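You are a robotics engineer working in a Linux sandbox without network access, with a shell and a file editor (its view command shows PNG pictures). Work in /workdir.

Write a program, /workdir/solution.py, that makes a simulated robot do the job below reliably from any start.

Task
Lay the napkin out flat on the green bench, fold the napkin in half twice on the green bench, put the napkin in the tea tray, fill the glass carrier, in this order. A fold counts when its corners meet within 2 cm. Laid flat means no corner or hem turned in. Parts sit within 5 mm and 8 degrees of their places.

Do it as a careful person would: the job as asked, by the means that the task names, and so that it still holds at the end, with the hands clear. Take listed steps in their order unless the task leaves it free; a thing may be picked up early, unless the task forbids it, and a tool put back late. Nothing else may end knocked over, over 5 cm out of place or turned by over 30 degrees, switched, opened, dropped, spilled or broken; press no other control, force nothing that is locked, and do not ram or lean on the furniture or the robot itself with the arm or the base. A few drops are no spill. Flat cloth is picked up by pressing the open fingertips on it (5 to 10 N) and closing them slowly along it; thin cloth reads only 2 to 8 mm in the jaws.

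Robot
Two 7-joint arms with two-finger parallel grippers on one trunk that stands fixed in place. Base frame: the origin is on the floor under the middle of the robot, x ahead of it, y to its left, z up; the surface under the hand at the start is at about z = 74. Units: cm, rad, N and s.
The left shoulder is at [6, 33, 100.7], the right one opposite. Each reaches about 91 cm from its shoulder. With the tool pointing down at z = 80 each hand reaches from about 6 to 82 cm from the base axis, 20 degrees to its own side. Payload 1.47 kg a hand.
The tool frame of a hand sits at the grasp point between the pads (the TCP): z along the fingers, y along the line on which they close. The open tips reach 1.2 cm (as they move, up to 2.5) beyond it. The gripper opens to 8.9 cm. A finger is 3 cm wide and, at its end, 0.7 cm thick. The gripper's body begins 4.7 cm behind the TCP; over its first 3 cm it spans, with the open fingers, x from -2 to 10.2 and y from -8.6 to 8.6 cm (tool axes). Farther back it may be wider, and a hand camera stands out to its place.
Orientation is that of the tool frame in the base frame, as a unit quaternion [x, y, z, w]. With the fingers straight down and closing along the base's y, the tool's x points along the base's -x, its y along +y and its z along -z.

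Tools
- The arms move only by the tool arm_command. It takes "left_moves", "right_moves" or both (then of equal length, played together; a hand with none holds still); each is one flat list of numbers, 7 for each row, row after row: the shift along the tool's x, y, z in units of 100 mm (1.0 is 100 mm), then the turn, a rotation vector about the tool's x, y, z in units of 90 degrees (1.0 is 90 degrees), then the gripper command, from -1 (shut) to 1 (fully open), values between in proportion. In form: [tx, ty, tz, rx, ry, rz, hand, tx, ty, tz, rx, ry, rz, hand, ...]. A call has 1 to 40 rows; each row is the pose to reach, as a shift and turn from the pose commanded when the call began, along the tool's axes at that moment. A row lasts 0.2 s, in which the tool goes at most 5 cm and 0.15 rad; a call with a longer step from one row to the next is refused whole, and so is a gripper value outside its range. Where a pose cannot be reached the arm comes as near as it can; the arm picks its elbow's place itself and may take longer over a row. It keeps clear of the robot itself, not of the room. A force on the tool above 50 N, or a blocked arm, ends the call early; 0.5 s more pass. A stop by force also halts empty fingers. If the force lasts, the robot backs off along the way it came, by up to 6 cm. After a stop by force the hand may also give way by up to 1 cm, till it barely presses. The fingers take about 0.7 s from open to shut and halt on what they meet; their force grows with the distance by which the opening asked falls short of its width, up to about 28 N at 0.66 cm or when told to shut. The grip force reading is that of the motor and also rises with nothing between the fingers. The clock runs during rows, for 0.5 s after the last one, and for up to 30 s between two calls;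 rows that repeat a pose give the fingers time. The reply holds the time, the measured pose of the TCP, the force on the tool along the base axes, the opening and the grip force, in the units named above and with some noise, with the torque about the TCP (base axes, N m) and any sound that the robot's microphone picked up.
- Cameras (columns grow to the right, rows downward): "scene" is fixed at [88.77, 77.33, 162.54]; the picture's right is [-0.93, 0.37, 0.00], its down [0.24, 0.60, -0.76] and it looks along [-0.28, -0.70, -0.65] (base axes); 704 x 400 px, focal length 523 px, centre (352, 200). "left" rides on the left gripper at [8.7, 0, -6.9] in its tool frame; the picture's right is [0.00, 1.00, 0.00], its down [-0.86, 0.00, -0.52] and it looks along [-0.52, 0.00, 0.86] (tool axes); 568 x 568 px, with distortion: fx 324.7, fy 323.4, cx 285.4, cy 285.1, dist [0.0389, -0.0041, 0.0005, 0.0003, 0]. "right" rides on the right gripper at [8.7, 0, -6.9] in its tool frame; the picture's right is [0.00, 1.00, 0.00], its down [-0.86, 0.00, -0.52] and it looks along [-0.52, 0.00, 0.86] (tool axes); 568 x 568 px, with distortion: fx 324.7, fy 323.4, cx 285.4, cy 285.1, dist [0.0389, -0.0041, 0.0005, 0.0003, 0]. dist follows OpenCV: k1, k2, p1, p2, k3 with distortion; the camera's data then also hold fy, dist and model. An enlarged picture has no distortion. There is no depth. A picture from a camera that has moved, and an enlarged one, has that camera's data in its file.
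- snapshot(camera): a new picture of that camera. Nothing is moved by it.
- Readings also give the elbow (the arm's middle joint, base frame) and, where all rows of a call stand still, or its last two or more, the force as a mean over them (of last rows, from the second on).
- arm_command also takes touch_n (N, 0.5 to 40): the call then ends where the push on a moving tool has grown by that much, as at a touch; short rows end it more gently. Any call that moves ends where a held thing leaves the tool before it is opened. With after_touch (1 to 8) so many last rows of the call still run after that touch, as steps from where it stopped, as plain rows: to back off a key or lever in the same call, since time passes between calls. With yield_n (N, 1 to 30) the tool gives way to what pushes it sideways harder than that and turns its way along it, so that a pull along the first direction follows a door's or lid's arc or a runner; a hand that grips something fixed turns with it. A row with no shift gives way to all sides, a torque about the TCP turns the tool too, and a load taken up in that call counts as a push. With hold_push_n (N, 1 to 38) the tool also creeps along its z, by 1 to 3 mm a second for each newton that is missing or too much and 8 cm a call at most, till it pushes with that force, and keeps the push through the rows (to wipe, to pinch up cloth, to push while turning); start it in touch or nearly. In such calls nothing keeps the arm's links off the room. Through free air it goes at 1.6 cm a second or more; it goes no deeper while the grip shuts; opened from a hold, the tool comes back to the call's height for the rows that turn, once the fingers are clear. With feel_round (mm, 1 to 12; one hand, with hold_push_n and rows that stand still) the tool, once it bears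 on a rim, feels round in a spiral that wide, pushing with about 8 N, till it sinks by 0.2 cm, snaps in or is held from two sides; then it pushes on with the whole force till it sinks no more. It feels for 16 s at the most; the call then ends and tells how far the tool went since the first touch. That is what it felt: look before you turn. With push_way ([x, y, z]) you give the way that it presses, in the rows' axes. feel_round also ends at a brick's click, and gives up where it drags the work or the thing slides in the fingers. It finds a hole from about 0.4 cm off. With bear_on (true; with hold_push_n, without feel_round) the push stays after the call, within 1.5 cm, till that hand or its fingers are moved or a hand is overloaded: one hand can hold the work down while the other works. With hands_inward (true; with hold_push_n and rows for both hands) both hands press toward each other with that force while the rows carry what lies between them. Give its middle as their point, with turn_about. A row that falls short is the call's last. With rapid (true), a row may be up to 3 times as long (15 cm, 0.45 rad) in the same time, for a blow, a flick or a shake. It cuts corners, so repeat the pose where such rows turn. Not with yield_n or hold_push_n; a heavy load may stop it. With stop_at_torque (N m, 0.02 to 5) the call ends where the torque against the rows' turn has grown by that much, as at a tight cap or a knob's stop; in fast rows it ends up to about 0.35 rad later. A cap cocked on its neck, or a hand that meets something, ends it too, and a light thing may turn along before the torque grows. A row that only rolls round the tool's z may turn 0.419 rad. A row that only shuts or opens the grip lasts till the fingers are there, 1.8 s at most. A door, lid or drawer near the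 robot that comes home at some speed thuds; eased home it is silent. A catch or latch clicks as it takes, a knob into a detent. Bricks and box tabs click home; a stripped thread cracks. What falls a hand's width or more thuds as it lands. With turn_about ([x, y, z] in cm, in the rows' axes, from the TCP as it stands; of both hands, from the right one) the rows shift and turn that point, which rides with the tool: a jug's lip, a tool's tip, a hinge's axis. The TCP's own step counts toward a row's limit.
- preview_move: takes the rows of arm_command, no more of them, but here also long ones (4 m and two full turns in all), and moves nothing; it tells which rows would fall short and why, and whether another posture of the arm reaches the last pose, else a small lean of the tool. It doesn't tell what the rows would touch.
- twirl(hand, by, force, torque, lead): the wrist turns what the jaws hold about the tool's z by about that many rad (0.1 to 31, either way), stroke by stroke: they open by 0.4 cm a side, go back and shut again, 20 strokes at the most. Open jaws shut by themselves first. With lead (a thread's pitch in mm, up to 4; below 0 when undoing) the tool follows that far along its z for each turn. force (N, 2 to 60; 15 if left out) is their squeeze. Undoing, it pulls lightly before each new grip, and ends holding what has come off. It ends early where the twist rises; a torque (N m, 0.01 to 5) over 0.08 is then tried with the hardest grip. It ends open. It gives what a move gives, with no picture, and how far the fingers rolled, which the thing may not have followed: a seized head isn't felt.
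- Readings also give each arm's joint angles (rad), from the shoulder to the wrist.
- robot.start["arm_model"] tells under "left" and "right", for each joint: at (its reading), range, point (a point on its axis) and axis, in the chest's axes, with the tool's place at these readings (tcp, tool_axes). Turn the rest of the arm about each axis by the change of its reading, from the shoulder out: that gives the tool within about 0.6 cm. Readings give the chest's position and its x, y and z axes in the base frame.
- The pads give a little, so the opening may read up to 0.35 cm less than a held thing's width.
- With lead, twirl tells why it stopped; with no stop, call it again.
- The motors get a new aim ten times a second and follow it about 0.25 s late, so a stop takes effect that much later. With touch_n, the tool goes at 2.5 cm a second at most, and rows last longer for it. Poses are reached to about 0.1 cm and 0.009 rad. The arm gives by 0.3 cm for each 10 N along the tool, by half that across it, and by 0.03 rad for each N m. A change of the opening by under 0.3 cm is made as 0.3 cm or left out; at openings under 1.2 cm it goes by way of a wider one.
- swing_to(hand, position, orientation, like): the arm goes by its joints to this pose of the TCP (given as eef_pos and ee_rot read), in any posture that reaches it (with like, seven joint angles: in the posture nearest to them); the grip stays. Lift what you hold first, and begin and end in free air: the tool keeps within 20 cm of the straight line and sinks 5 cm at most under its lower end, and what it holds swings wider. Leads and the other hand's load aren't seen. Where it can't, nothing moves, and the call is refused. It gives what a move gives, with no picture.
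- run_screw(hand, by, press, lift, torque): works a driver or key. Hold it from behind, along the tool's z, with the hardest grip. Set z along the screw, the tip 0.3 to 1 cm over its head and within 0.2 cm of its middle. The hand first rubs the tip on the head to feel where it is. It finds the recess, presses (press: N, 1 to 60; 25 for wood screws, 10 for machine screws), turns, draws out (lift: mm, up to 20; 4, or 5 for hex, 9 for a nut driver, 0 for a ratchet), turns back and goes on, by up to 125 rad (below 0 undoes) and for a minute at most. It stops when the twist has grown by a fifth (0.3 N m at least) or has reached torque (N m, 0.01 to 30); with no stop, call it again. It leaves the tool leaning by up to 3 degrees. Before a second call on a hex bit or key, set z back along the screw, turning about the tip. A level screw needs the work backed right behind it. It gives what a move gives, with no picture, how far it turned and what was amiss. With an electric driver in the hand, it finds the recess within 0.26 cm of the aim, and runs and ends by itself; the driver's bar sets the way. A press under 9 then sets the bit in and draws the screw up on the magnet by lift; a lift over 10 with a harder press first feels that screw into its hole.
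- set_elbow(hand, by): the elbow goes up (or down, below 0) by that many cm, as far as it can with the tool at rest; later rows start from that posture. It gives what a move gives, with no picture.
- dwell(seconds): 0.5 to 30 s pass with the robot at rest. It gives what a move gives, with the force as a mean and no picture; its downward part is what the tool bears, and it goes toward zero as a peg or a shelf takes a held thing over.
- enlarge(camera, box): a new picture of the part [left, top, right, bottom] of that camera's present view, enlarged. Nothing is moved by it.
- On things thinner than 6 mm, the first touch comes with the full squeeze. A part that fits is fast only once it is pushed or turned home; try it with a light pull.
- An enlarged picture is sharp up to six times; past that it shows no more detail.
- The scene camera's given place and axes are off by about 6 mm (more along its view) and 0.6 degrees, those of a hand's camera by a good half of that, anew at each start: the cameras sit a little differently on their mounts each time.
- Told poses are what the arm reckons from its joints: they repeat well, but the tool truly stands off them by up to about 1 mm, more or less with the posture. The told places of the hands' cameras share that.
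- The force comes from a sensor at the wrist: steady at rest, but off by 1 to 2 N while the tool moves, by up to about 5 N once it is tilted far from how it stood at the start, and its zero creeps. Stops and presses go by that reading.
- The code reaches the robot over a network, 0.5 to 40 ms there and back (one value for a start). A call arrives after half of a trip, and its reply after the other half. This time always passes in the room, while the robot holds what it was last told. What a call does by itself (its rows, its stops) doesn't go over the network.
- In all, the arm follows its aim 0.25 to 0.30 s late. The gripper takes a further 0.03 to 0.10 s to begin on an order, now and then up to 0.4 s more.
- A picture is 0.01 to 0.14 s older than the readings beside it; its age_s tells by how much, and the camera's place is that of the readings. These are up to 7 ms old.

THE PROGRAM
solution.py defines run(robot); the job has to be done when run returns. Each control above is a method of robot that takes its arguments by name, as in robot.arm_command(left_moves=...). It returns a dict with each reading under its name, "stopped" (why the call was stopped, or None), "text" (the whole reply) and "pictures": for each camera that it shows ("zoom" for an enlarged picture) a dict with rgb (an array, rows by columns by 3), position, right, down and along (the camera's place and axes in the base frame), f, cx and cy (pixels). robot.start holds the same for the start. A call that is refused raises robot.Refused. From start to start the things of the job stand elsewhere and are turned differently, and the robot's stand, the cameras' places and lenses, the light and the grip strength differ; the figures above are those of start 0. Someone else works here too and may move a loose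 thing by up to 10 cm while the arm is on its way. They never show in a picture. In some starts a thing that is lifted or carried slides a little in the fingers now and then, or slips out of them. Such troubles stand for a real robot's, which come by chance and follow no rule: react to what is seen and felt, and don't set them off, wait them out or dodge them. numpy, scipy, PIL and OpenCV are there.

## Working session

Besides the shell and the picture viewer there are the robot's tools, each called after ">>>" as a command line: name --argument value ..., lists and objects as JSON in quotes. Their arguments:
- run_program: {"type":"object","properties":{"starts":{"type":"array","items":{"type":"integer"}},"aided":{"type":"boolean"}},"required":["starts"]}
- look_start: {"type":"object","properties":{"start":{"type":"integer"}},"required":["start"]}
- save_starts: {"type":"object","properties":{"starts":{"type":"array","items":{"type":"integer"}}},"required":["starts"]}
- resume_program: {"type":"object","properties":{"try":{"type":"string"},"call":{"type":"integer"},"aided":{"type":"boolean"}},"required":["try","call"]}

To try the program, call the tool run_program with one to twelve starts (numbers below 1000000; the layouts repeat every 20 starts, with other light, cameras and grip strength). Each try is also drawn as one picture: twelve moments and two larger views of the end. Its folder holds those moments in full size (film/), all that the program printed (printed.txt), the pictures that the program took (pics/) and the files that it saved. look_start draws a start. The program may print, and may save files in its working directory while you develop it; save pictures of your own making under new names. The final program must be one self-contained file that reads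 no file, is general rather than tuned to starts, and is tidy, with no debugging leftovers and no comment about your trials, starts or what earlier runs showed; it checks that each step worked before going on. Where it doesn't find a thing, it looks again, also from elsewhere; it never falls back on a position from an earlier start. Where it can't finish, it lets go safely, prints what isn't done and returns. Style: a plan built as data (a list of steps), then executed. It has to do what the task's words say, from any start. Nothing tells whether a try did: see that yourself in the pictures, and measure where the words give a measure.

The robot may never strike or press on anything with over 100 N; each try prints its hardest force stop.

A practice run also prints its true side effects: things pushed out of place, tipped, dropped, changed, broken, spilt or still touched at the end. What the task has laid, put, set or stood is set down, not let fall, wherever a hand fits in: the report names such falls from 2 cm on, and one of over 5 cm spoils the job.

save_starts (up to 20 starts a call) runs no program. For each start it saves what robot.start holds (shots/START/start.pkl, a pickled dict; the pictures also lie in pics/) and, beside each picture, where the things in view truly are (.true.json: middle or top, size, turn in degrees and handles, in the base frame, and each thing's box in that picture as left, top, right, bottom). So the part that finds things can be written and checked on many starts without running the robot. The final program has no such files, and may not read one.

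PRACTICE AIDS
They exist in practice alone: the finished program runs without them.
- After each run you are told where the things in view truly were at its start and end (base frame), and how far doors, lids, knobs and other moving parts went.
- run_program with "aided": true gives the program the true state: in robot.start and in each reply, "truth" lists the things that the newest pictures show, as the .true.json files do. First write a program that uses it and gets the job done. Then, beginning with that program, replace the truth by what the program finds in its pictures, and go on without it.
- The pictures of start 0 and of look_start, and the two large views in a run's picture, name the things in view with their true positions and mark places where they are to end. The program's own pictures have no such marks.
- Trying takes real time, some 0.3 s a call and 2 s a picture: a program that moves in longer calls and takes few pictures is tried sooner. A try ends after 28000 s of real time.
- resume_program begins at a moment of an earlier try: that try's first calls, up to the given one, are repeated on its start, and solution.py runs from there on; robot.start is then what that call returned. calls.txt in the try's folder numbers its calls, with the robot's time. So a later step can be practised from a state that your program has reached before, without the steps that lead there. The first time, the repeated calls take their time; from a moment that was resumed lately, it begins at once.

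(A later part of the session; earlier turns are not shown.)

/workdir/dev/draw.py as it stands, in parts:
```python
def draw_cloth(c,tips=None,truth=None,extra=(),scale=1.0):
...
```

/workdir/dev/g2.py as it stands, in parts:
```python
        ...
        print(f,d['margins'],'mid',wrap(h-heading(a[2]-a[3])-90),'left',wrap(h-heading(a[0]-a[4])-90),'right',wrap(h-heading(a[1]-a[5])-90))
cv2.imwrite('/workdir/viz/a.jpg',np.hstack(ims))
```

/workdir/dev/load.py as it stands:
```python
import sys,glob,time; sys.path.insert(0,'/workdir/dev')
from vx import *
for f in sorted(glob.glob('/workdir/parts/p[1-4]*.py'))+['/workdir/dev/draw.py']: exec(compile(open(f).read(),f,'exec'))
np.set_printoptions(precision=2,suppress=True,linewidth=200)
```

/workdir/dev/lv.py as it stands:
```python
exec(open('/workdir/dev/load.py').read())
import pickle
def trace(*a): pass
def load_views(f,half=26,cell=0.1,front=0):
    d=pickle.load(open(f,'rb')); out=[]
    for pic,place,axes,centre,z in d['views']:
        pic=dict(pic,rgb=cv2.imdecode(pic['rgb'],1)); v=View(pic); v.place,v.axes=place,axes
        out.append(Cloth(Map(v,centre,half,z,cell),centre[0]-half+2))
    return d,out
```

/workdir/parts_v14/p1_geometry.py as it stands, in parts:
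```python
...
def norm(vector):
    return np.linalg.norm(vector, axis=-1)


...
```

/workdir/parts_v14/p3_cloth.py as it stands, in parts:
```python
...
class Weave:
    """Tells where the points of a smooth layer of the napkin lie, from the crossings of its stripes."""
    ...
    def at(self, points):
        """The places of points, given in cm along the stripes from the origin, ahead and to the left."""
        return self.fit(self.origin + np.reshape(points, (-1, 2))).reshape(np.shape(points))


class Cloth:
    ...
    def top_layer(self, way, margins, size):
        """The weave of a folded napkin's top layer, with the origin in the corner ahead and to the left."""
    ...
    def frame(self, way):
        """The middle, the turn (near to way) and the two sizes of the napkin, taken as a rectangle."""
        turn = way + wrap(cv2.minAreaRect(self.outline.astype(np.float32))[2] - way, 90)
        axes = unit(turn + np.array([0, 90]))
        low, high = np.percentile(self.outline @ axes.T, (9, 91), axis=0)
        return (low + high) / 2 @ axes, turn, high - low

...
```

```bash
cd /workdir && for f in r10 r11 x9 x8; do echo "#### $f"; cat dev/$f.py; done | cut -c1-250; for d in runs/{063,065,069,070,071,072,073,075}_* runs/02[78]_*; do echo $d $(grep -E "pairs|VARIANT" $d/log.txt | sed 's/^[0-9]* *\([a-z0-9]*\).*pairs/\1/' | tr '\n' ' ' | cut -c1-300); done
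```

```text
#### r10
EXP=dict(tries=9,until=1e9,shift1=0.0,shift2=0.2,skew2=0,hem2=1.2,push2=9,aside3=1.5,skew=0.6,taut=-0.05,trail2=0,asym=0,free2=0.3,near=1.8,open2=8.9,extra=0.0,dir2=-1)
def run(robot):
    arms,b=restore(robot); F=Folder(arms,b); F.way=180
    EXP.update([{},{'dir2':1},{'open2':6.8}][ticket()]); trace('VARIANT',EXP)
    arms.withdraw=lambda:None
    trace_gaps('fold1'); F.fold_again(); trace_gaps('fold2')
#### r11
EXP=dict(tries=9,until=1e9,shift1=0.0,shift2=0.5,skew2=0,hem2=1.2,push2=9,aside3=1.5,skew=0.6,taut=-0.05,trail2=35,asym=0,free2=0.3,near=1.8,open2=8.9,extra=0.0,dir2=1)
def rel(tag,way):
    C=own(); A=unit(way+np.array([180,90])); L=C[:,:2]@A.T
    trace(tag,'call',DBG['call'],'len',L[:,0]-L[:,0].min(),'side',L[:,1]-L[:,1].min(),'z',C[:,2]-74,'max %.2f'%norm(C[:,None]-C).max(),truth()[0]['lies_open'],truth()[0]['top_z'])
def close(arms,b,tag):
    c=own()[:,:2].mean(0); v=b.view('right',c,20,[arms.pose('right').yaw,180])
    save(np.ascontiguousarray(v.picture['rgb'][...,::-1]),'s_'+tag)
def push(arms,F,start,end,force):
    way=heading(end-start)
    holds=[h for h in (F.fingers.pressing('right',start,way+t,0.0) for t in (90,270)) if h]
    pose=min(holds,key=lambda h:h.cost+abs(h.pose.yaw-180)/100).pose
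    arms.travel({'right':pose.over(4)}); down=F.fingers.touch_down({'right':pose})
    arms.move({**down,'rows':3},{'right':down['right'].tip_at(end),'step':0.5},hold_push_n=force)
    rel('   pushed %s'%arms.force('right'),F.way)
    arms.move({'right':arms.pose('right').but(xy=arms.pose('right').xy-0.2*unit(way)).raised(3)},step=1.0)
    arms.reading=arms.robot.dwell(seconds=1.0); rel('   left',F.way)
def run(robot):
    arms,b=restore(robot); F=Folder(arms,b); F.way=180
    kind=['edge','press'][ticket()%2]; trace('VARIANT',kind,EXP)
    trace_gaps('fold1'); F.fold_again(); trace_gaps('fold2'); rel('folded',F.way); close(arms,b,'folded')
    A=unit(F.way+np.array([180,90]))
    for k in (0,1):
        L=own()[:,:2]@A.T; lo,hi=L.min(0),L.max(0)
        if hi[k]-lo[k]<0.9: continue
        s=np.zeros(2); s[1-k]=L[L[:,k].argmax(),1-k]-1.0; e=s.copy()
        if kind=='edge': s[k]=hi[k]+1.5; e[k]=lo[k]+0.7+0.2
        else: s[k]=hi[k]-0.8+0.7; e[k]=lo[k]+0.7-0.3
        push(arms,F,s@A,e@A,2.5); close(arms,b,'pushed%d'%k)
#### x9
import os,random
EXP=dict(tries=40,until=480,flings=2,open1=4.8,open2=6.0,push2=9,inset=0.0)
def shear_of(c):
    K=c.weave.at(square(0,0,NAPKIN/2)); return K,norm(K[0]-K[2])-norm(K[1]-K[3])
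def unshear(S,c,extra):
    K,s=shear_of(c); ends=(3,1) if s>0 else (0,2); mid=K.mean(0); u=(K-mid)/norm(K-mid)[:,None]
    if abs(s)<0.6: return c
    S.fingers.stroke({h:(K[e]-4.5*u[e],K[e]-(4.5-abs(s)/4-extra)*u[e]) for h,e in zip(HANDS,ends)},6)
    c2=S.bench.see_napkin(); trace('UNSHEAR',extra,s,shear_of(c2)[1] if c2.weave else None,c2.stray()); return c2
def true_up(F,push):
    C=own(); D=norm(C[:,None]-C)+99*np.eye(4); mid=C[:,:2].mean(0); st={}
    for i in range(4):
        j=D[i].argmin()
        if i in F.top:
            h='left' if C[i,1]>mid[1] else 'right'; a=C[i,:2]+2.0*unit(F.way)+2.0*SIDE[h]*unit(F.way+90); st[h]=(a,a+C[j,:2]-C[i,:2])
    if max(norm(b-a) for a,b in st.values())<0.7: return
    F.fingers.stroke(st,push); trace('TRUEUP',push,F.top,{h:b-a for h,(a,b) in st.items()}); trace_fold('trued',F.bench.see_napkin(height=36,z=BENCH+0.4),F.way)
def run(robot):
    v=int(os.getcwd().split('start')[-1]); robot=Spy(robot); rnd=random.Random(v)
    arms=Arms(robot); bench=Bench(arms); S=Spreader(arms,bench); F=Folder(arms,bench); known=False; fails=0; cyc=0
    while fails<8 and DBG['t']<EXP['until']:
        try:
            if not known: bench.survey(); known=True
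            EXP.update(open2=(5.0,6.5,8.2)[(v+cyc)%3],open1=(4.8,3.6)[(v//3+cyc)%2]); trace('EXP',EXP)
            c=S.lay_flat(); trace('DONE lay_flat'); cyc+=1
            if (v+cyc)%2: c=unshear(S,c,rnd.choice([0.4,0.9]))
            C=own(); F.top=[int(i) for i in np.argsort(-C[:,0])[:2]]; trace('FLAT',shear_of(c)[1] if c.weave else None,C.tolist(),F.top)
            F.fold_once()
            if rnd.random()<0.6: true_up(F,rnd.choice([1.5,4]))
            F.fold_again()
            if DBG['t']>EXP['until']-100 or rnd.random()<0.4: F.put_in_tray()
        except Failure as e:
            trace('FAIL',e); fails+=1; S.fingers.give_up(); S.held={}
            if isinstance(e,Moved): known=False
#### x8
import os,random
EXP=dict(stray=1.1,tries=60,until=600,flings=2,high=17.5,open1=4.8,open2=8.2,pinch=None)
VARS=[('along',3.4,-0.2,0),('along',3.2,0.6,0),('diag',3.6,-0.1,0),('diag',3.4,1.2,0),('diag',3.4,1.2,2.5),('diag',3.6,-0.1,2.5)]
def measure(c):
    w=c.weave if c.found and c.area>0.8*NAPKIN**2 else None; s=9.9
    if w is not None and w.rows==(10,10):
        k=square(0,0,NAPKIN/2); s=cKDTree(c.outline).query(w.at(np.linspace(k,np.roll(k,1,0),30)))[0].max()
    C=own()[:,:2]; return dict(open=truth()[0]['lies_open'],stray=round(s,1),diag=round(norm(C[0]-C[2])-norm(C[1]-C[3]),1),pic=DBG['n'])
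def run(robot):
    v=int(os.getcwd().split('start')[-1]); robot=Spy(robot); rnd=random.Random(v); order=[]
    arms=Arms(robot); bench=Bench(arms); S=Spreader(arms,bench); known=False; fails=0; last=None
    while fails<8 and DBG['t']<EXP['until']:
        try:
            if not known: bench.survey(); known=True
            free="left" if "right" in S.held else "right"
            cloth=bench.see_napkin(free,whole=not S.held); m=measure(cloth)
            if last: trace('LAY',last,m); last=None
            if not S.held and m['open']>0.88 and (m['stray']>1.0 and rnd.random()<0.8 or rnd.random()<0.25):
                S.square_up(cloth); cloth=bench.see_napkin(); m2=measure(cloth); trace('SQUARE',m,m2); m=m2
            if not order: order=rnd.sample(range(6),6)
            k=order.pop(); EXP['pinch']=VARS[k]
            S.centre,S.turn=bench.free_spot(); dump_state(S,cloth); lay=S.choose(cloth)
            if S.held and S.flings<EXP['flings'] and not (lay and lay.by_hem): S.lay_by_one()
            elif lay and S.flings<7 and all(lay.holds.get(h) is S.held[h] for h in S.held):
                trace('   variant',k,VARS[k]); last=dict(var=k,kept=len(S.held),hem=lay.by_hem,way=round(lay.way or 0),before=m['open'],bstray=m['stray']); S.take_and_lay(lay)
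            elif S.held: S.let_go(S.held)
            else: raise Failure('no part in reach')
        except Failure as e:
            trace('FAIL',e); fails+=1; S.fingers.give_up(); S.held={}; last=None
            if isinstance(e,Moved): known=False
runs/063_start97 147 VARIANT {tries: 9, until: 1000000000.0, shift1: 0.0, shift2: 0.2, skew2: 0, hem2: 1.2, push2: 9, aside3: 1.5, skew: 0.6, taut: -0.05, trail2: 0, asym: 0, free2: 0.3, near: 1.8, open2: 8.9, extra: 0.0, dir2: -1} fold1 [0.41 0.51 34.]
runs/065_start97 147 VARIANT {tries: 9, until: 1000000000.0, shift1: 0.0, shift2: 0.2, skew2: 0, hem2: 1.2, push2: 9, aside3: 1.5, skew: 0.6, taut: -0.05, trail2: 0, asym: 0, free2: 0.3, near: 1.8, open2: 6.8, extra: 0.0, dir2: -1} fold1 [0.41 0.51 34.]
runs/069_start97 gathered [0.88 1.22 2.2] shut [0.87 1.35 2.28] up [1.08 1.71 2.32] landed [0.54 1.36 4.32] tray [0.78 0.91 4.74]
runs/070_start97 gathered [1.15 1.24 2.42] shut [1.15 1.35 2.49] up [1.52 1.66 2.74] landed [1.12 1.21 2.42] tray [1.35 1.47 2.61]
runs/071_start97 gathered [0.96 1.12 2.27] shut [1.03 1.3 2.21] up [1.47 1.71 2.78] landed [1.54 1.63 3.26] tray [1.53 1.54 3.15]
runs/072_start97 gathered [0.96 1.12 2.27] shut [0.97 1.35 2.36] up [1.1 1.22 2.06] rim [0.92 1.37 2.03] landed [0.64 1.17 2.02] tray [0.66 1.12 1.99]
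runs/073_start97 gathered [0.96 1.12 2.34] shut [1.08 1.2 2.28] up [0.54 1.52 2.24] rim [0.85 0.99 1.72] landed [0.72 1.24 1.85] tray [0.63 1.24 1.85]
runs/075_start97 fold1 [0.41 0.51 34.] gathered [0.32 0.51 27.61] shut [0.89 1.21 27.22]
runs/027_start52
runs/027_start53
runs/027_start54
runs/027_start55
runs/027_start56
runs/027_start57
runs/027_start58
runs/027_start59
runs/027_start60
runs/027_start61
runs/027_start62
runs/027_start63
runs/028_start64 hung [0.9 1.21 33.92] landed [0.91 0.91 33.62] fold1 [0.81 1. 33.56] trued [0.7 0.7 33.31] hung [0.91 2.63 5.65] landed [1.75 2.91 6.23] fold2 [1.84 2.95 6.15] tray [1.46 2.04 4.94]
runs/028_start66 hung [1.37 3.62 33.68] landed [0.42 1.22 34.42] fold1 [0.46 1.15 34.22] trued [0.42 1.15 34.46] hung [3.36 4.92 13.88] landed [3.36 4.46 8.57] fold2 [3.16 4.46 8.48] hung [1.03 2.54 33.81] landed [1.32 1.56 34.61] fold1 [1.32 1.56 34.51] trued [1.32 1.56 34.81] hung [1.51 1.81 3.2] landed [1.02 1.75
runs/028_start67 hung [1.03 2.26 34.21] landed [0.76 1.77 34.41] fold1 [0.76 1.85 34.36] trued [0.82 1.27 34.61] hung [1.27 1.91 2.72] landed [0.87 1.06 2.76] fold2 [0.54 1.04 2.57] tray [0.82 0.88 2.91]
runs/028_start68 hung [2.72 2.92 33.91] hung [2.46 2.48 34.01] landed [1.22 2.6 33.31] fold1 [1.22 2.66 33.21] hung [1.56 2.65 4.38] landed [0.99 2.11 3.38] fold2 [1.07 2.06 3.42] tray [1.23 2.75 3.9]
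runs/028_start69 hung [0.99 1.66 33.32] landed [0.14 1.09 33.81] fold1 [0.22 1.06 33.81] hung [0.41 0.96 3.89] landed [0.1 1.41 4.39] fold2 [0.1 1.2 4.29] tray [1.21 1.49 5.44]
runs/028_start71
runs/028_start72
runs/028_start74
runs/028_start76 hung [0.94 1.52 33.83] landed [0.4 1.73 33.81] fold1 [0.4 1.73 33.81] trued [0.32 1.53 33.96] hung [0.1 2.47 4.68] landed [0.32 1.85 5.64] fold2 [0.41 1.78 5.9] tray [1.1 2.14 5.39]
runs/028_start77 hung [2.14 6.54 33.42] landed [0.65 1. 34.] fold1 [0.42 1. 33.9] hung [2.42 6.63 13.08] landed [1.35 7.91 12.49] fold2 [1.34 8.01 12.41] tray [1.28 3.82 11.77]
runs/028_start79 hung [1.69 2.66 34.93] landed [1.17 2.17 35.3] fold1 [1.17 2.06 35.] trued [1.22 1.68 35.11] hung [1.61 2.29 4.47] landed [1.43 2.51 5.28] fold2 [1.39 2.5 5.22] tray [1.63 1.88 5.32]
runs/028_start80 hung [0.41 3.16 33.04] landed [0.81 1.07 33.94] fold1 [0.88 1.06 33.75] trued [0.64 0.75 34.01] hung [0.42 0.98 3.81] landed [0.79 0.99 3.22] fold2 [0.73 0.92 3.4] tray [0.78 1.02 2.79]
```

```bash
cd /workdir && cat > dev/g3.py <<'EOF'
# features of stacks
exec(open('/workdir/dev/lv.py').read())
import os
rows=[]
for f in sorted(glob.glob('/workdir/runs/*/views*_stack.pkl')+glob.glob('/workdir/runs/*/views*_tray.pkl')):
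    d,cs=load_views(f,18); C=d['own']; way=d['way']+90; gap=norm(C[:,None]-C).max()
    m=d.get('margins')
    if m is None:
        c=[(norm(C[:,:2]-w.at((0,0))).min(),m) for m in itertools.product((0.46,2.89),repeat=2) for c in cs if (w:=c.top_layer(way,np.array(m),np.array([16.3,16.3])))]
        m=np.array(min(c)[1]) if c else np.array([.46,.46])
    rows.append((f,gap,C,way,m,[(c.outline,c.area,c.frame(way),c.top_layer(way,m,np.array([16.3,16.3]))) for c in cs]))
    print(f[14:],'%.2f'%gap,len(cs),[len(r[3].found) if r[3] else None for r in rows[-1][5]],d.get('margins') is not None,'%.0f'%cs[0].area)
pickle.dump([(f,g,C,w,m,[(o,a,fr,None if x is None else (x.fit,x.found,x.origin)) for o,a,fr,x in V]) for f,g,C,w,m,V in rows],open('/workdir/viz/stacks.pkl','wb'))
EOF
python3 dev/g3.py; cat dev/draw.py
```

```text
053_start100/views02_stack.pkl 1.90 2 [16, 16] False 283
053_start100/views03_tray.pkl 2.51 2 [None, None] False 229
053_start81/views02_stack.pkl 3.00 2 [16, 16] False 291
053_start81/views03_tray.pkl 2.14 2 [16, 16] False 285
053_start81/views05_stack.pkl 10.31 2 [19, None] False 347
053_start82/views02_stack.pkl 6.10 2 [17, 17] False 286
053_start84/views02_stack.pkl 12.18 2 [22, 22] False 352
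053_start86/views02_stack.pkl 3.11 2 [15, 15] False 281
053_start86/views03_tray.pkl 3.85 2 [11, 11] False 231
053_start94/views02_stack.pkl 2.17 2 [16, 16] False 275
053_start94/views03_tray.pkl 1.84 2 [16, 16] False 255
053_start95/views02_stack.pkl 4.32 2 [20, 20] False 304
053_start97/views02_stack.pkl 2.61 2 [16, 16] False 304
053_start97/views03_tray.pkl 2.71 2 [15, 15] False 277
053_start97/views05_stack.pkl 1.84 2 [16, 16] False 294
053_start97/views06_tray.pkl 1.22 2 [None, None] False 216
053_start99/views02_stack.pkl 7.85 2 [19, 19] False 310
068_start97/views02_stack.pkl 2.21 2 [16, 16] True 311
068_start97/views03_tray.pkl 2.17 2 [None, None] True 255
068_start97/views04_stack.pkl 2.21 2 [12, None] True 222
074_start103/views03_stack.pkl 5.11 2 [16, 16] True 318
074_start106/views02_stack.pkl 4.58 2 [21, 22] True 330
074_start106/views04_stack.pkl 4.96 2 [18, 18] True 324
074_start107/views02_stack.pkl 5.00 2 [23, 23] True 343
074_start113/views02_stack.pkl 2.90 2 [16, 16] True 288
074_start117/views02_stack.pkl 5.55 2 [21, 22] True 325
076_start122/views03_stack.pkl 3.85 2 [16, 16] True 302
076_start125/views02_stack.pkl 3.59 2 [17, 17] True 305
076_start128/views03_stack.pkl 2.19 2 [16, 17] True 302
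076_start128/views04_tray.pkl 2.91 2 [16, 16] True 283
076_start129/views03_stack.pkl 4.57 2 [17, 17] True 294
076_start131/views02_stack.pkl 2.74 2 [22, 23] True 299
076_start131/views03_tray.pkl 2.40 2 [20, 21] True 288
076_start131/views04_stack.pkl 2.62 2 [22, 22] True 287
076_start132/views02_stack.pkl 1.71 2 [16, 16] True 293
076_start132/views03_tray.pkl 1.91 2 [16, 16] True 280
076_start134/views02_stack.pkl 3.38 2 [16, 16] True 309
076_start136/views02_stack.pkl 3.72 2 [17, 17] True 311
076_start137/views02_stack.pkl 2.61 2 [17, 17] True 302
076_start137/views03_tray.pkl 2.26 2 [16, 16] True 289
076_start137/views04_stack.pkl 2.01 2 [16, 16] True 292
076_start139/views02_stack.pkl 8.60 2 [21, 21] True 343
076_start139/views04_stack.pkl 8.46 2 [20, 20] True 335
076_start140/views02_stack.pkl 1.40 2 [16, 16] True 286
076_start140/views03_tray.pkl 12.25 2 [None, None] True 365
def draw_cloth(c,tips=None,truth=None,extra=(),scale=1.0):
    m=c.chart; im=np.ascontiguousarray(m.rgb[:,:,::-1].clip(0,255).astype(np.uint8))
    px=lambda p:tuple(int(round(v)) for v in (np.asarray(p)[:2]-m.origin)/m.cell)
    if c.found:
        for p in c.outline[::8]: cv2.circle(im,px(p),1,(255,255,0),-1)
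        for t in (c.tips() if tips is None else tips):
            col=(0,255,0) if t.is_corner else (0,0,255)
            cv2.circle(im,px(t.xy),4,col,1)
            if t.match>0: cv2.putText(im,'%.2f/%d'%(t.match,sum(t.stripes)),px(t.xy+2.2*unit(t.outward)-[2,0]),0,0.45,col,1,cv2.LINE_AA)
    for p in (truth if truth is not None else []): cv2.drawMarker(im,px(p),(255,0,255),cv2.MARKER_TILTED_CROSS,9,2)
    for p in extra: cv2.drawMarker(im,px(p),(0,255,255),cv2.MARKER_CROSS,11,1)
    return im
```

```bash
cd /workdir && cat > dev/g4.py <<'EOF'
exec(open('/workdir/dev/lv.py').read())
ims=[]
for f in sum([sorted(glob.glob('/workdir/runs/'+g)) for g in sys.argv[2:]],[]):
    d,cs=load_views(f,12.5,0.06); c=cs[int(sys.argv[1])]; C=d['own']
    w=c.top_layer(d['way']+90,d['margins'],np.array([16.3,16.3]))
    g=np.r_[np.linspace((0,0),(-16,0),9),np.linspace((0,0),(0,-16),9)]
    im=draw_cloth(c,tips=[],truth=C,extra=w.at(g) if w else []); cv2.putText(im,f[18:30]+f[-9:-4]+' %.1f'%norm(C[:,None]-C).max(),(4,410),0,0.5,(255,255,255),1); ims.append(im)
while len(ims)%4: ims.append(0*ims[0])
cv2.imwrite('/workdir/viz/a.jpg',np.vstack([np.hstack(ims[i:i+4]) for i in range(0,len(ims),4)]))
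EOF
python3 dev/g4.py 0 '076_start1[23][2578]/*_stack.pkl' '076_start1[23][2578]/*_tray.pkl' '076_start140/*stack.pkl' '076_start134/*stack.pkl'
```

```text
(no output)
```

View /workdir/viz/a.jpg

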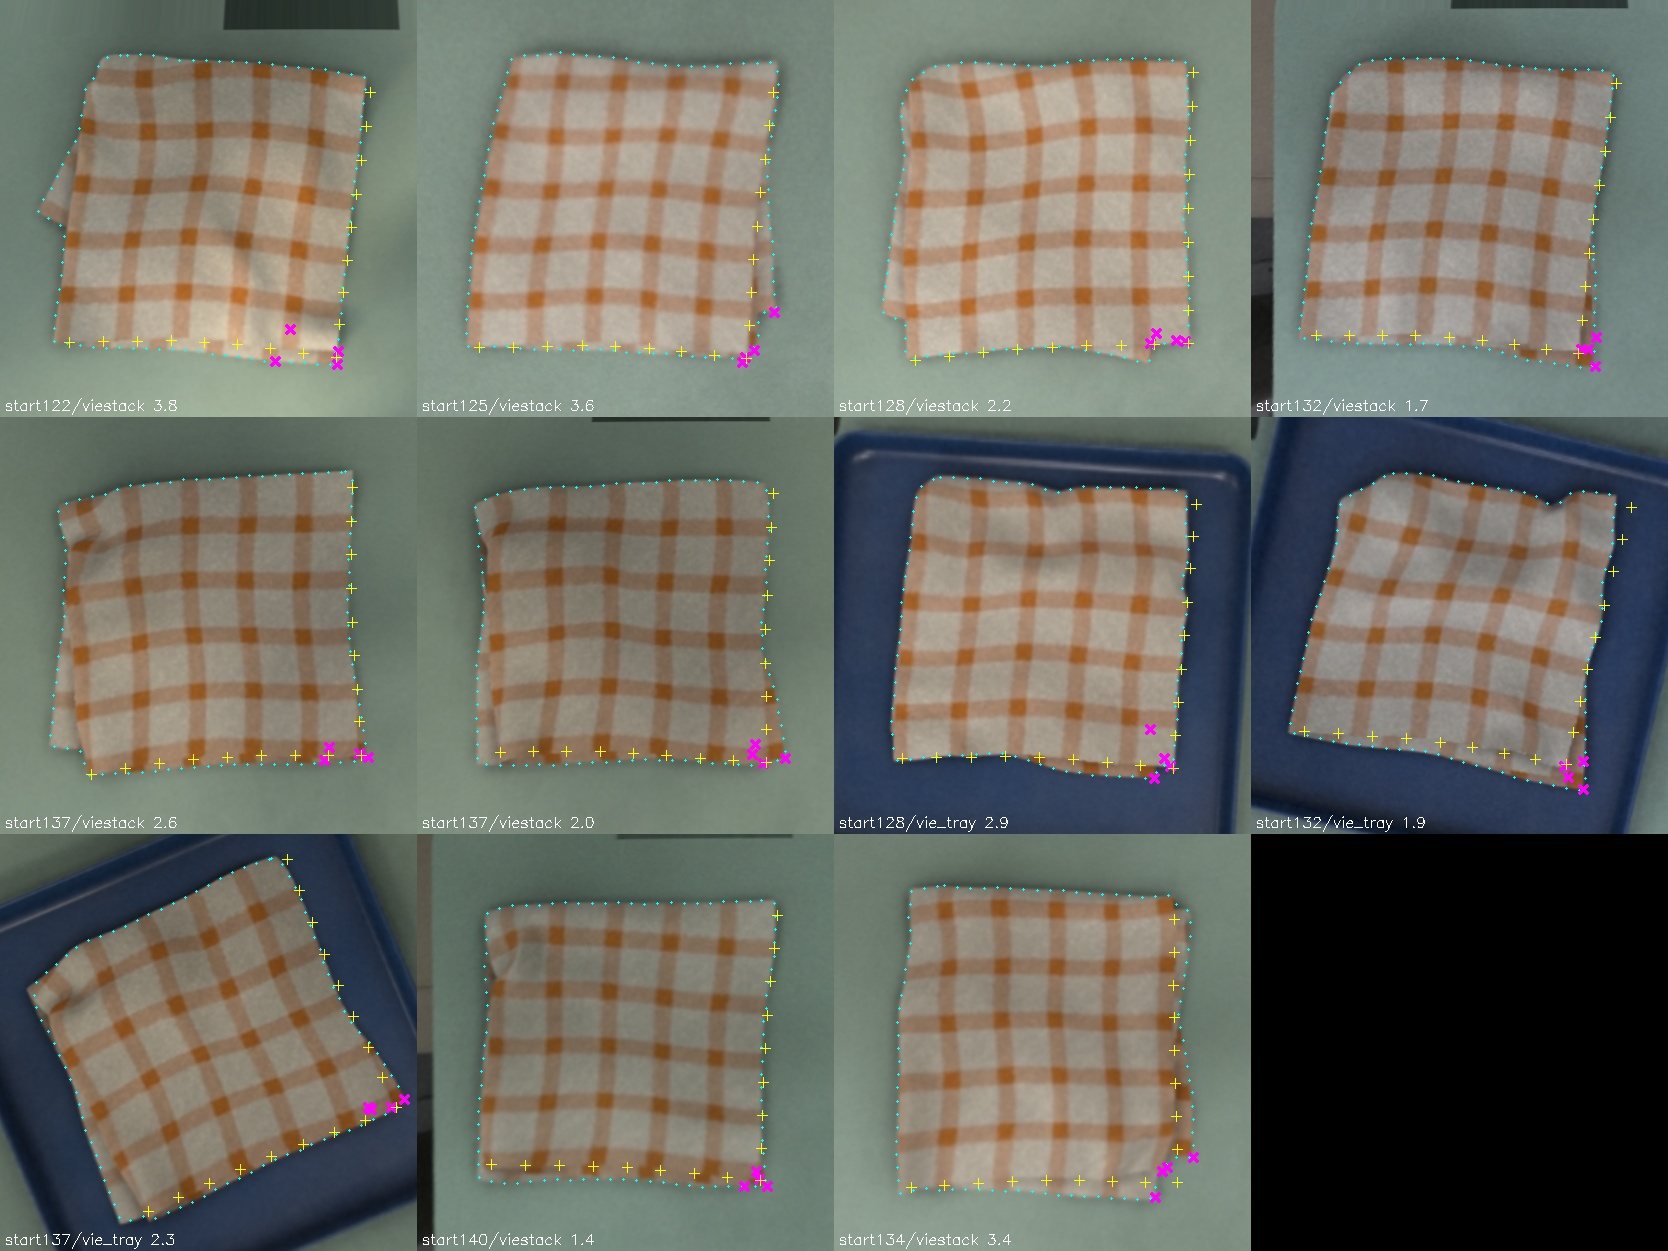

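```bash
cd /workdir && cat > dev/g5.py <<'EOF'
exec(open('/workdir/dev/lv.py').read())
np.set_printoptions(precision=1,suppress=True,linewidth=200,floatmode='fixed',sign=' ')
R=pickle.load(open('/workdir/viz/stacks.pkl','rb'))
G=np.mgrid[-24:7:0.2,-24:7:0.2].reshape(2,-1).T
def local(w,pts):
    g=np.tile([-8.0,-8.0],(len(pts),1)); J=np.linalg.inv(w.at(np.array([[-7,-8],[-8,-7.]]))-w.at((-8,-8)))
    for _ in range(6): g=g+(pts-w.at(g))@J
    return g
def feats(o,w):
    u,v=local(w,o).T
    Pu=u[(v>-5)].max(); Pv=v[u>-5].max(); N=-u[v>-9].min(); F=-np.median(v[(u>-5)&(u<-1)&(v<-8)]); F2=-np.median(v[(u>-14)&(u<-10)&(v<-8)])
    N2=-np.median(u[(v>-14)&(v<-10)&(u<-8)]); Pv2=v[u<-10].max(); dent=-(u+v).max()/1.414
    return np.array([Pu,Pv,N,F,N2,F2,Pv2,dent])
out=[]
for f,gap,C,way,m,V in sorted(R,key=lambda r:r[1]):
    ws=[(o,Weave(*x)) for o,a,fr,x in V if x]
    if not ws: print(f[14:],'%.1f'%gap,'none'); continue
    X=np.mean([feats(o,w) for o,w in ws],0); L=np.mean([local(w,C[:,:2]) for o,w in ws],0); L=L[np.argsort(norm(L))]
    print('%-33s'%f[14:-4],'%4.1f'%gap,'u',L[:,0],'v',L[:,1],'Pu Pv N F N2 F2 Pv2 dent',X,'%.0f'%np.mean([a for o,a,fr,x in V]))
    out.append((f,gap,X))
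pickle.dump(out,open('/workdir/viz/stackfeat.pkl','wb'))
EOF
python3 dev/g5.py | sed 's/Pu Pv N F N2 F2 Pv2 dent/|/; s/_start/ /; s/.views/ /'
```

```text
053 97 06_tray.pkl 1.2 none
076 140 02_stack         1.4 u [-0.0  0.5 -0.3 -0.9] v [-0.1  0.3 -0.5  0.4] | [ 0.4  0.8 17.0 16.5 17.1 15.9  1.1 -0.3] 286
076 132 02_stack         1.7 u [ 0.1  0.5  1.0  0.9] v [-0.1 -0.2  0.8 -0.9] | [ 0.9  0.9 17.0 16.5 16.9 16.9  0.5 -1.1] 294
053 94 03_tray           1.8 u [-0.4  0.0  0.3 -1.1] v [-0.1 -0.8  1.0  0.1] | [ 0.4  1.2 17.4 15.4 17.9 15.6  0.1 -0.9] 255
053 97 05_stack          1.8 u [-0.2 -0.5  0.4 -0.0] v [-0.3 -0.3  0.5 -1.3] | [ 0.4  0.8 17.0 16.8 17.1 15.9  0.9 -0.4] 294
053 100 02_stack         1.9 u [ 0.3 -0.8 -0.9  0.1] v [-0.3 -0.6 -1.1 -2.2] | [ 0.3 -0.2 17.8 16.1 17.7 17.9 -0.5  0.3] 282
076 132 03_tray          1.9 u [-0.1  0.2  0.9  1.3] v [ 0.1  0.8 -0.3  1.4] | [ 1.2  1.4 17.1 16.6 17.1 16.8  0.7 -1.6] 281
076 137 04_stack         2.0 u [-0.2 -0.9  1.1 -0.7] v [ 0.1 -0.4 -0.2 -1.0] | [ 1.1  0.2 17.5 16.7 17.4 16.2  0.8 -0.4] 292
053 81 03_tray           2.1 u [-0.1  0.4  0.5  1.1] v [-0.3  0.7 -0.9  1.3] | [ 1.1  1.3 17.0 16.9 17.0 16.9  0.6 -1.5] 285
068 97 03_tray.pkl 2.2 none
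053 94 02_stack          2.2 u [ 0.5 -1.1 -0.3  0.8] v [ 0.1 -1.0 -1.6 -1.9] | [ 0.8  0.4 17.0 16.3 17.2 17.1 -0.6 -0.5] 275
076 128 03_stack         2.2 u [-0.2 -0.7 -1.9 -2.2] v [-0.2 -0.3 -0.7 -0.1] | [-0.0  1.0 18.1 16.9 17.2 17.7 -0.1  0.3] 303
068 97 04_stack          2.2 u [ 0.7 -1.4  0.3 -0.2] v [-4.6 -4.8 -5.5 -6.3] | [ 0.6 -4.3 17.2 19.4 16.9 23.7 -5.1  3.0] 222
068 97 02_stack          2.2 u [-0.1  0.1  0.4 -1.1] v [-0.2  0.8 -1.0  0.5] | [ 0.4  0.8 17.3 16.9 17.2 17.2  0.4 -0.5] 311
076 137 03_tray          2.3 u [-0.2  0.7 -1.4 -1.6] v [ 0.1 -0.1 -0.3 -0.5] | [ 0.8  0.3 17.7 16.6 17.3 16.1  0.6 -0.4] 288
076 131 03_tray          2.4 u [-0.2 -0.5 -1.7 -2.1] v [ 0.1  1.4  1.4  1.6] | [-0.0  1.7 18.4 16.1 18.2 15.8  2.4 -0.7] 288
053 100 03_tray.pkl 2.5 none
053 97 02_stack          2.6 u [ 0.0  0.6  1.7  1.9] v [-1.3 -1.2 -0.2 -2.8] | [ 1.7 -0.1 16.3 16.1 16.6 17.6 -0.6 -1.0] 304
076 137 02_stack         2.6 u [-0.1  0.4 -1.9 -2.3] v [ 0.0  0.2 -0.4  0.4] | [ 0.3  0.5 18.2 16.9 17.1 16.8  0.4 -0.2] 302
076 131 04_stack         2.6 u [ 1.1  1.7  2.8  3.3] v [ 1.3  1.0  1.2 -0.2] | [ 3.4  1.6 15.1 16.8 14.8 16.2  2.0 -2.9] 286
053 97 03_tray           2.7 u [-0.1 -0.5 -1.1 -2.3] v [ 0.7 -1.3 -1.3 -0.8] | [-0.0  0.8 17.9 16.7 18.3 17.0  0.0 -0.4] 277
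076 131 02_stack         2.7 u [ 0.9  1.7  2.5  3.3] v [ 1.4  0.7  1.5 -0.1] | [ 3.4  2.0 15.2 15.7 14.9 15.9  2.5 -2.9] 299
074 113 02_stack         2.9 u [-0.2  0.6  0.7 -1.8] v [ 0.1  0.6 -0.9 -0.4] | [ 0.7  0.8 17.3 17.0 17.2 16.5  1.2 -0.8] 287
076 128 04_tray          2.9 u [-0.2 -0.6 -1.1 -1.5] v [-0.1 -0.6  0.7 -2.3] | [-0.1  0.8 17.0 16.8 16.9 17.2  0.1  0.4] 283
053 81 02_stack          3.0 u [ 0.1 -0.2  0.8  1.2] v [-0.3 -0.3  0.7 -2.4] | [ 1.2  0.8 17.0 16.8 16.9 16.9  0.4 -0.9] 291
053 86 02_stack          3.1 u [-0.1 -0.8 -0.5 -0.5] v [ 0.2  0.5 -2.3 -2.6] | [ 0.2  1.0 16.8 16.7 16.5 14.5  1.1 -0.2] 281
076 134 02_stack         3.4 u [-0.8 -1.1  0.9 -1.5] v [-0.9 -0.7 -1.5  1.0] | [  1.0   1.0  17.0  17.3  16.6  17.7   0.5   0.5] 309
076 125 02_stack         3.6 u [-0.2  0.0  0.5  1.5] v [ 0.1 -0.2 -0.7 -3.1] | [  1.5   0.2  17.2  17.6  16.9  17.9   0.3   0.3] 305
076 136 02_stack         3.7 u [-0.2  0.0  0.7 -2.7] v [-0.2 -0.4  0.5  1.9] | [ 0.7  1.8 18.5 16.7 17.4 16.4  0.9 -0.6] 310
076 122 03_stack         3.8 u [-0.1 -0.1 -3.1 -3.8] v [-0.3  0.5 -1.3  0.7] | [ 0.0  0.8 18.9 17.0 17.4 17.3  0.6 -0.1] 303
053 86 03_tray           3.9 u [ 0.9  0.6  0.9  0.9] v [-3.1 -3.5 -6.3 -6.8] | [ 1.1 -2.3 15.3 15.3 15.3 16.2 -2.2  1.4] 231
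053 95 02_stack          4.3 u [-0.4  0.6 -1.5 -3.5] v [ 0.2  0.7 -1.5 -1.2] | [ 0.5  0.8 18.8 17.3 18.4 17.4  0.7 -0.7] 304
076 129 03_stack         4.6 u [-0.5 -0.8 -0.9 -3.2] v [-0.0 -0.2 -2.2  1.9] | [-0.1  2.0 17.0 17.4 16.7 16.9  1.0  0.3] 294
074 106 02_stack         4.6 u [ 2.3  2.9  0.8  3.5] v [ 0.2 -0.8  3.2  0.3] | [ 3.4  3.0 15.1 16.8 14.7 16.7  1.0 -2.6] 330
074 106 04_stack         5.0 u [-0.2 -0.2  0.9 -3.6] v [-0.2  1.1  1.7  3.4] | [ 1.1  3.3 17.5 14.5 17.4 14.6  4.4 -1.6] 323
074 107 02_stack         5.0 u [ 1.5  2.9  0.8  3.2] v [ 0.4 -0.4  3.3 -1.0] | [ 3.2  3.4 15.1 16.8 14.7 16.9  1.3 -2.9] 344
074 103 03_stack         5.1 u [-0.4 -1.7 -3.7 -4.9] v [-0.1  1.5  2.2  2.1] | [-0.1  1.5 18.9 15.8 16.7 17.1  0.8  0.4] 316
074 117 02_stack         5.5 u [ 1.7  2.7  3.3  0.7] v [-0.3 -1.9  0.1  3.5] | [ 3.4  3.4 15.1 16.9 14.7 16.9  2.1 -2.8] 327
053 82 02_stack          6.1 u [-0.4 -1.5 -0.9  0.2] v [-0.8 -0.7 -4.1 -6.5] | [-0.0 -0.1 17.2 16.8 17.5 18.3  0.6  1.0] 286
053 99 02_stack          7.9 u [ 1.7  2.4  2.5 -5.1] v [-0.9  0.8  1.0 -1.2] | [ 2.4  1.1 17.2 16.6 15.8 16.6  1.4 -2.2] 310
076 139 04_stack         8.5 u [-0.1 -0.1 -4.6 -7.4] v [-0.1 -0.2  5.6 -2.4] | [-0.0  5.7 18.3 17.0 16.9 16.1  3.9 -0.7] 334
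076 139 02_stack         8.6 u [ 1.6 -2.4 -4.1  2.4] v [-0.5  3.1  1.0 -4.0] | [ 2.1  3.0 17.5 18.2 15.9 17.6  1.0 -0.5] 344
053 81 05_stack         10.3 u [-0.2  1.0 -3.0 -4.3] v [-0.2 -3.1  1.6  5.9] | [ 1.0  5.9 18.2 17.6 17.2 17.1  3.7 -1.2] 349
053 84 02_stack         12.2 u [ 2.9  2.9 -5.4 -4.2] v [ 0.2 -1.3 -2.7  8.8] | [ 3.0  8.7 17.6 16.9 15.7 16.1  5.0 -3.1] 353
076 140 03_tray.pkl 12.2 none
```

```bash
cd /workdir && cat > dev/g6.py <<'EOF'
import sys,re,glob,numpy as np,ast
np.set_printoptions(precision=1,suppress=True,linewidth=200,floatmode='fixed',sign=' ')
def C_of(l):
    m=re.search(r'\[\[.*?\]\]',l); return np.array(ast.literal_eval(m.group(0)))
out=[]
for d in sorted(sum([glob.glob('/workdir/runs/'+g) for g in sys.argv[1:]],[])):
    o=None
    for l in open(d+'/log.txt'):
        w=l.split()
        if len(w)<2: continue
        if w[1]=='EXP': exp=re.findall(r'shift1: ([-\d.]+)',l)
        if w[1]=='skew': sk=w[2]
        if w[1]=='FLAT':
            C=C_of(l)[:,:2]; C=C-C.mean(0); o=[int((C@v).argmax()) for v in ((1,1),(-1,1),(-1,-1),(1,-1))]; H=None
        if o is None: continue
        if w[1]=='lifted': wd=l.split('lifted')[1].strip()
        if w[1]=='hung' and w[2]=='way': H=C_of(l)[o]
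        if w[1]=='fold1':
            C=C_of(l)[o]; g=max(np.linalg.norm(C[1]-C[0]),np.linalg.norm(C[2]-C[3]))
            out.append((o[0],g,d[-12:],exp,wd,'L',(C[1]-C[0])[:2],'R',(C[2]-C[3])[:2],'hung L',H[1]-H[0],'R',H[2]-H[3],'hem lengths %.1f %.1f'%(np.linalg.norm(C[0]-C[3]),np.linalg.norm(C[1]-C[2])))); o=None
for r in sorted(out,key=lambda r:r[:2]): print(r[0],'%.1f'%r[1],*r[2:])
EOF
python3 dev/g6.py '053*' '074*' '076*'
```

```text
0 1.4 /053_start86 ['0.0'] [0.2, 0.2] L [-0.9  0.4] R [-0.3 -0.4] hung L [-3.4  0.7  0.5] R [-0.7 -0.4 -0.3] hem lengths 33.0 33.8
0 3.1 074_start120 ['0.6'] [0.16, 0.19] L [-2.7  1.6] R [ 2.8  1.2] hung L [-2.8 -1.6  1.0] R [-2.0  0.8 -3.3] hem lengths 31.7 32.1
1 1.1 074_start103 ['0.3'] [0.2, 0.2] L [-0.3  0.8] R [-0.7  0.8] hung L [-0.2  0.5 -0.1] R [-2.1  1.5  0.1] hem lengths 33.6 33.6
1 1.3 076_start134 ['0.25'] [0.19, 0.19] L [ 0.6  1.1] R [-0.9  0.5] hung L [ 0.3  1.2 -1.5] R [-0.4  0.8  0.3] hem lengths 33.2 33.8
1 2.0 074_start106 ['0.6'] [0.2, 0.2] L [ 1.9 -0.5] R [ 0.4 -0.7] hung L [-1.4 -0.6 -1.9] R [-0.5 -0.3 -0.6] hem lengths 33.6 33.7
1 2.3 074_start103 ['0.6'] [0.16, 0.2] L [-1.4  1.8] R [ 0.5  1.7] hung L [-0.3  1.5  0.6] R [-3.7  3.4 -1.0] hem lengths 33.5 33.6
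1 3.2 074_start120 ['0.6'] [0.19, 0.19] L [ 3.0  0.7] R [ 3.1 -0.3] hung L [-0.4  1.3 -3.2] R [-1.3 -0.2 -2.8] hem lengths 32.9 33.9
1 6.2 074_start120 ['0.6'] [0.19, 0.13] L [ 0.7  1.8] R [-5.9 -1.9] hung L [-1.3  2.3 -1.9] R [-5.2 -1.4  3.1] hem lengths 30.7 33.9
2 0.4 076_start122 ['0.25'] [0.2, 0.2] L [-0.1  0.4] R [ 0.1 -0.2] hung L [ 0.0  0.2 -0.1] R [-0.1 -0.7 -0.4] hem lengths 33.3 33.9
2 0.5 /053_start97 ['0.0'] [0.18, 0.18] L [-0.4  0.0] R [ 0.0 -0.5] hung L [-0.7  0.0  0.0] R [-1.8 -1.8 -0.3] hem lengths 33.5 34.0
2 0.6 053_start100 ['0.0'] [0.21, 0.21] L [-0.1 -0.3] R [-0.2 -0.6] hung L [ 0.0 -0.2  0.0] R [-1.8 -1.3 -0.2] hem lengths 33.4 33.7
2 0.9 076_start125 ['0.25'] [0.19, 0.19] L [-0.2 -0.4] R [-0.1 -0.9] hung L [-0.3 -0.7 -0.1] R [ 0.2 -0.8 -0.2] hem lengths 33.5 34.0
2 0.9 /053_start81 ['0.0'] [0.2, 0.2] L [-0.1  0.0] R [ 0.1 -0.9] hung L [-0.1  0.1 -0.2] R [-1.3 -1.4 -0.5] hem lengths 33.1 34.1
2 1.0 076_start139 ['0.25'] [0.2, 0.2] L [-0.1  0.1] R [-0.4 -0.9] hung L [-1.1  0.4 -0.1] R [-1.5 -1.5  0.2] hem lengths 32.7 33.7
2 1.1 /053_start94 ['0.0'] [0.2, 0.2] L [-0.8  0.7] R [-0.4 -0.1] hung L [-1.9  0.3  0.0] R [-0.6 -0.9  0.0] hem lengths 32.7 33.5
2 1.3 076_start132 ['0.25'] [0.19, 0.19] L [ 0.0 -0.2] R [ 0.2 -1.1] hung L [-0.6 -0.3 -0.2] R [-0.9 -1.2 -0.7] hem lengths 33.1 34.0
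2 1.9 076_start128 ['0.25'] [0.2, 0.2] L [-0.8 -0.6] R [ 1.6 -1.1] hung L [-1.2 -0.6  0.2] R [-1.8 -2.9 -1.4] hem lengths 33.5 34.0
2 2.8 /053_start82 ['0.0'] [0.19, 0.19] L [-0.9 -0.1] R [-2.7 -0.4] hung L [-1.9 -0.3  0.7] R [-3.6 -0.4 -0.1] hem lengths 33.1 33.3
2 3.6 076_start128 ['0.25'] [0.2, 0.2] L [-0.5  1.2] R [ 1.6 -3.2] hung L [-1.1  0.4  0.1] R [ 0.5 -3.7 -0.6] hem lengths 29.7 34.0
2 3.6 076_start122 ['0.25'] [0.2, 0.2] L [ 0.0  0.1] R [-2.2 -2.8] hung L [-0.2  0.7 -0.1] R [-2.3 -4.5 -0.9] hem lengths 30.9 34.0
3 0.3 076_start140 ['0.25'] [0.2, 0.2] L [ 0.2  0.2] R [-0.3  0.0] hung L [ 0.1  0.8 -0.2] R [-0.1  0.5  0.1] hem lengths 33.7 33.9
3 0.5 076_start137 ['0.25'] [0.2, 0.2] L [ 0.1  0.3] R [ 0.1  0.2] hung L [-0.5  0.5 -0.5] R [-0.9  0.6 -0.3] hem lengths 33.8 33.9
3 0.5 076_start139 ['0.25'] [0.2, 0.2] L [ 0.0  0.2] R [-0.3 -0.4] hung L [-2.0 -0.1 -0.8] R [-0.1 -0.4  0.3] hem lengths 33.4 34.0
3 0.7 076_start136 ['0.25'] [0.19, 0.19] L [ 0.2  0.7] R [ 0.3  0.0] hung L [-1.9  1.5 -0.2] R [-0.2 -0.1 -0.5] hem lengths 33.0 33.7
3 0.7 /053_start97 ['0.0'] [0.18, 0.18] L [ 0.2  0.7] R [ 0.0  0.0] hung L [-0.6  1.3 -0.1] R [-1.4  0.6 -0.1] hem lengths 32.9 33.6
3 0.8 074_start106 ['0.6'] [0.2, 0.2] L [ 0.1  0.8] R [ 0.1  0.4] hung L [-1.5  2.2 -1.6] R [-1.0  0.1 -0.6] hem lengths 33.8 34.2
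3 0.8 /053_start95 ['0.0'] [0.2, 0.2] L [ 0.2  0.8] R [-0.1  0.3] hung L [-2.9  1.1 -0.3] R [-1.5  0.6  0.1] hem lengths 33.3 33.8
3 0.8 074_start113 ['0.3'] [0.2, 0.2] L [ 0.6  0.6] R [-0.8  0.1] hung L [-0.4  0.9 -0.1] R [-0.2  0.5  0.7] hem lengths 33.6 34.0
3 0.9 /053_start81 ['0.0'] [0.2, 0.2] L [-0.3  0.8] R [-0.1  0.3] hung L [-0.2  0.9 -0.2] R [-1.9  0.7 -0.4] hem lengths 33.4 33.9
3 1.4 076_start131 ['0.25'] [0.16, 0.2] L [ 0.9  1.0] R [ 0.1  0.6] hung L [-1.0  1.8 -1.6] R [-3.0  0.5 -0.4] hem lengths 33.5 33.9
3 1.6 074_start107 ['0.3'] [0.17, 0.2] L [-0.6  1.5] R [-0.5  1.0] hung L [-0.2  1.3 -0.7] R [-2.5  0.9 -0.2] hem lengths 33.5 34.0
3 1.7 074_start117 ['0.3'] [0.16, 0.2] L [ 1.5  0.7] R [-0.2  0.3] hung L [-0.7  2.7 -0.4] R [-1.8  0.6 -0.2] hem lengths 33.6 34.0
3 2.3 /053_start84 ['0.0'] [0.2, 0.2] L [-0.4  0.6] R [-2.3  0.1] hung L [-2.8  0.6 -0.4] R [-0.9 -0.1  1.4] hem lengths 33.3 34.1
3 2.5 074_start105 ['0.6'] [0.16, 0.2] L [-1.2  2.1] R [-0.7  1.8] hung L [-1.1  2.8  0.7] R [-3.6  2.2 -1.6] hem lengths 33.9 34.1
3 2.5 076_start129 ['0.25'] [0.15, 0.2] L [-2.3  0.9] R [ 0.0  1.1] hung L [-1.8  1.2  1.9] R [-2.6  0.5 -0.4] hem lengths 33.5 33.3
3 2.7 /053_start99 ['0.0'] [0.19, 0.19] L [-0.1 -0.4] R [-2.6 -0.7] hung L [-3.5 -0.3 -1.3] R [-1.5  0.8  0.8] hem lengths 33.6 34.0
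3 2.9 076_start129 ['0.25'] [0.2, 0.2] L [-2.5  0.8] R [ 0.3  0.1] hung L [-2.3  0.3  2.2] R [-0.3  0.1 -0.2] hem lengths 33.2 34.0
3 5.8 074_start108 ['0.3'] [0.15, 0.19] L [ 5.4  2.0] R [ 2.4 -0.9] hung L [-5.6  4.8 -4.9] R [-1.8 -0.8 -2.7] hem lengths 31.5 34.1
```

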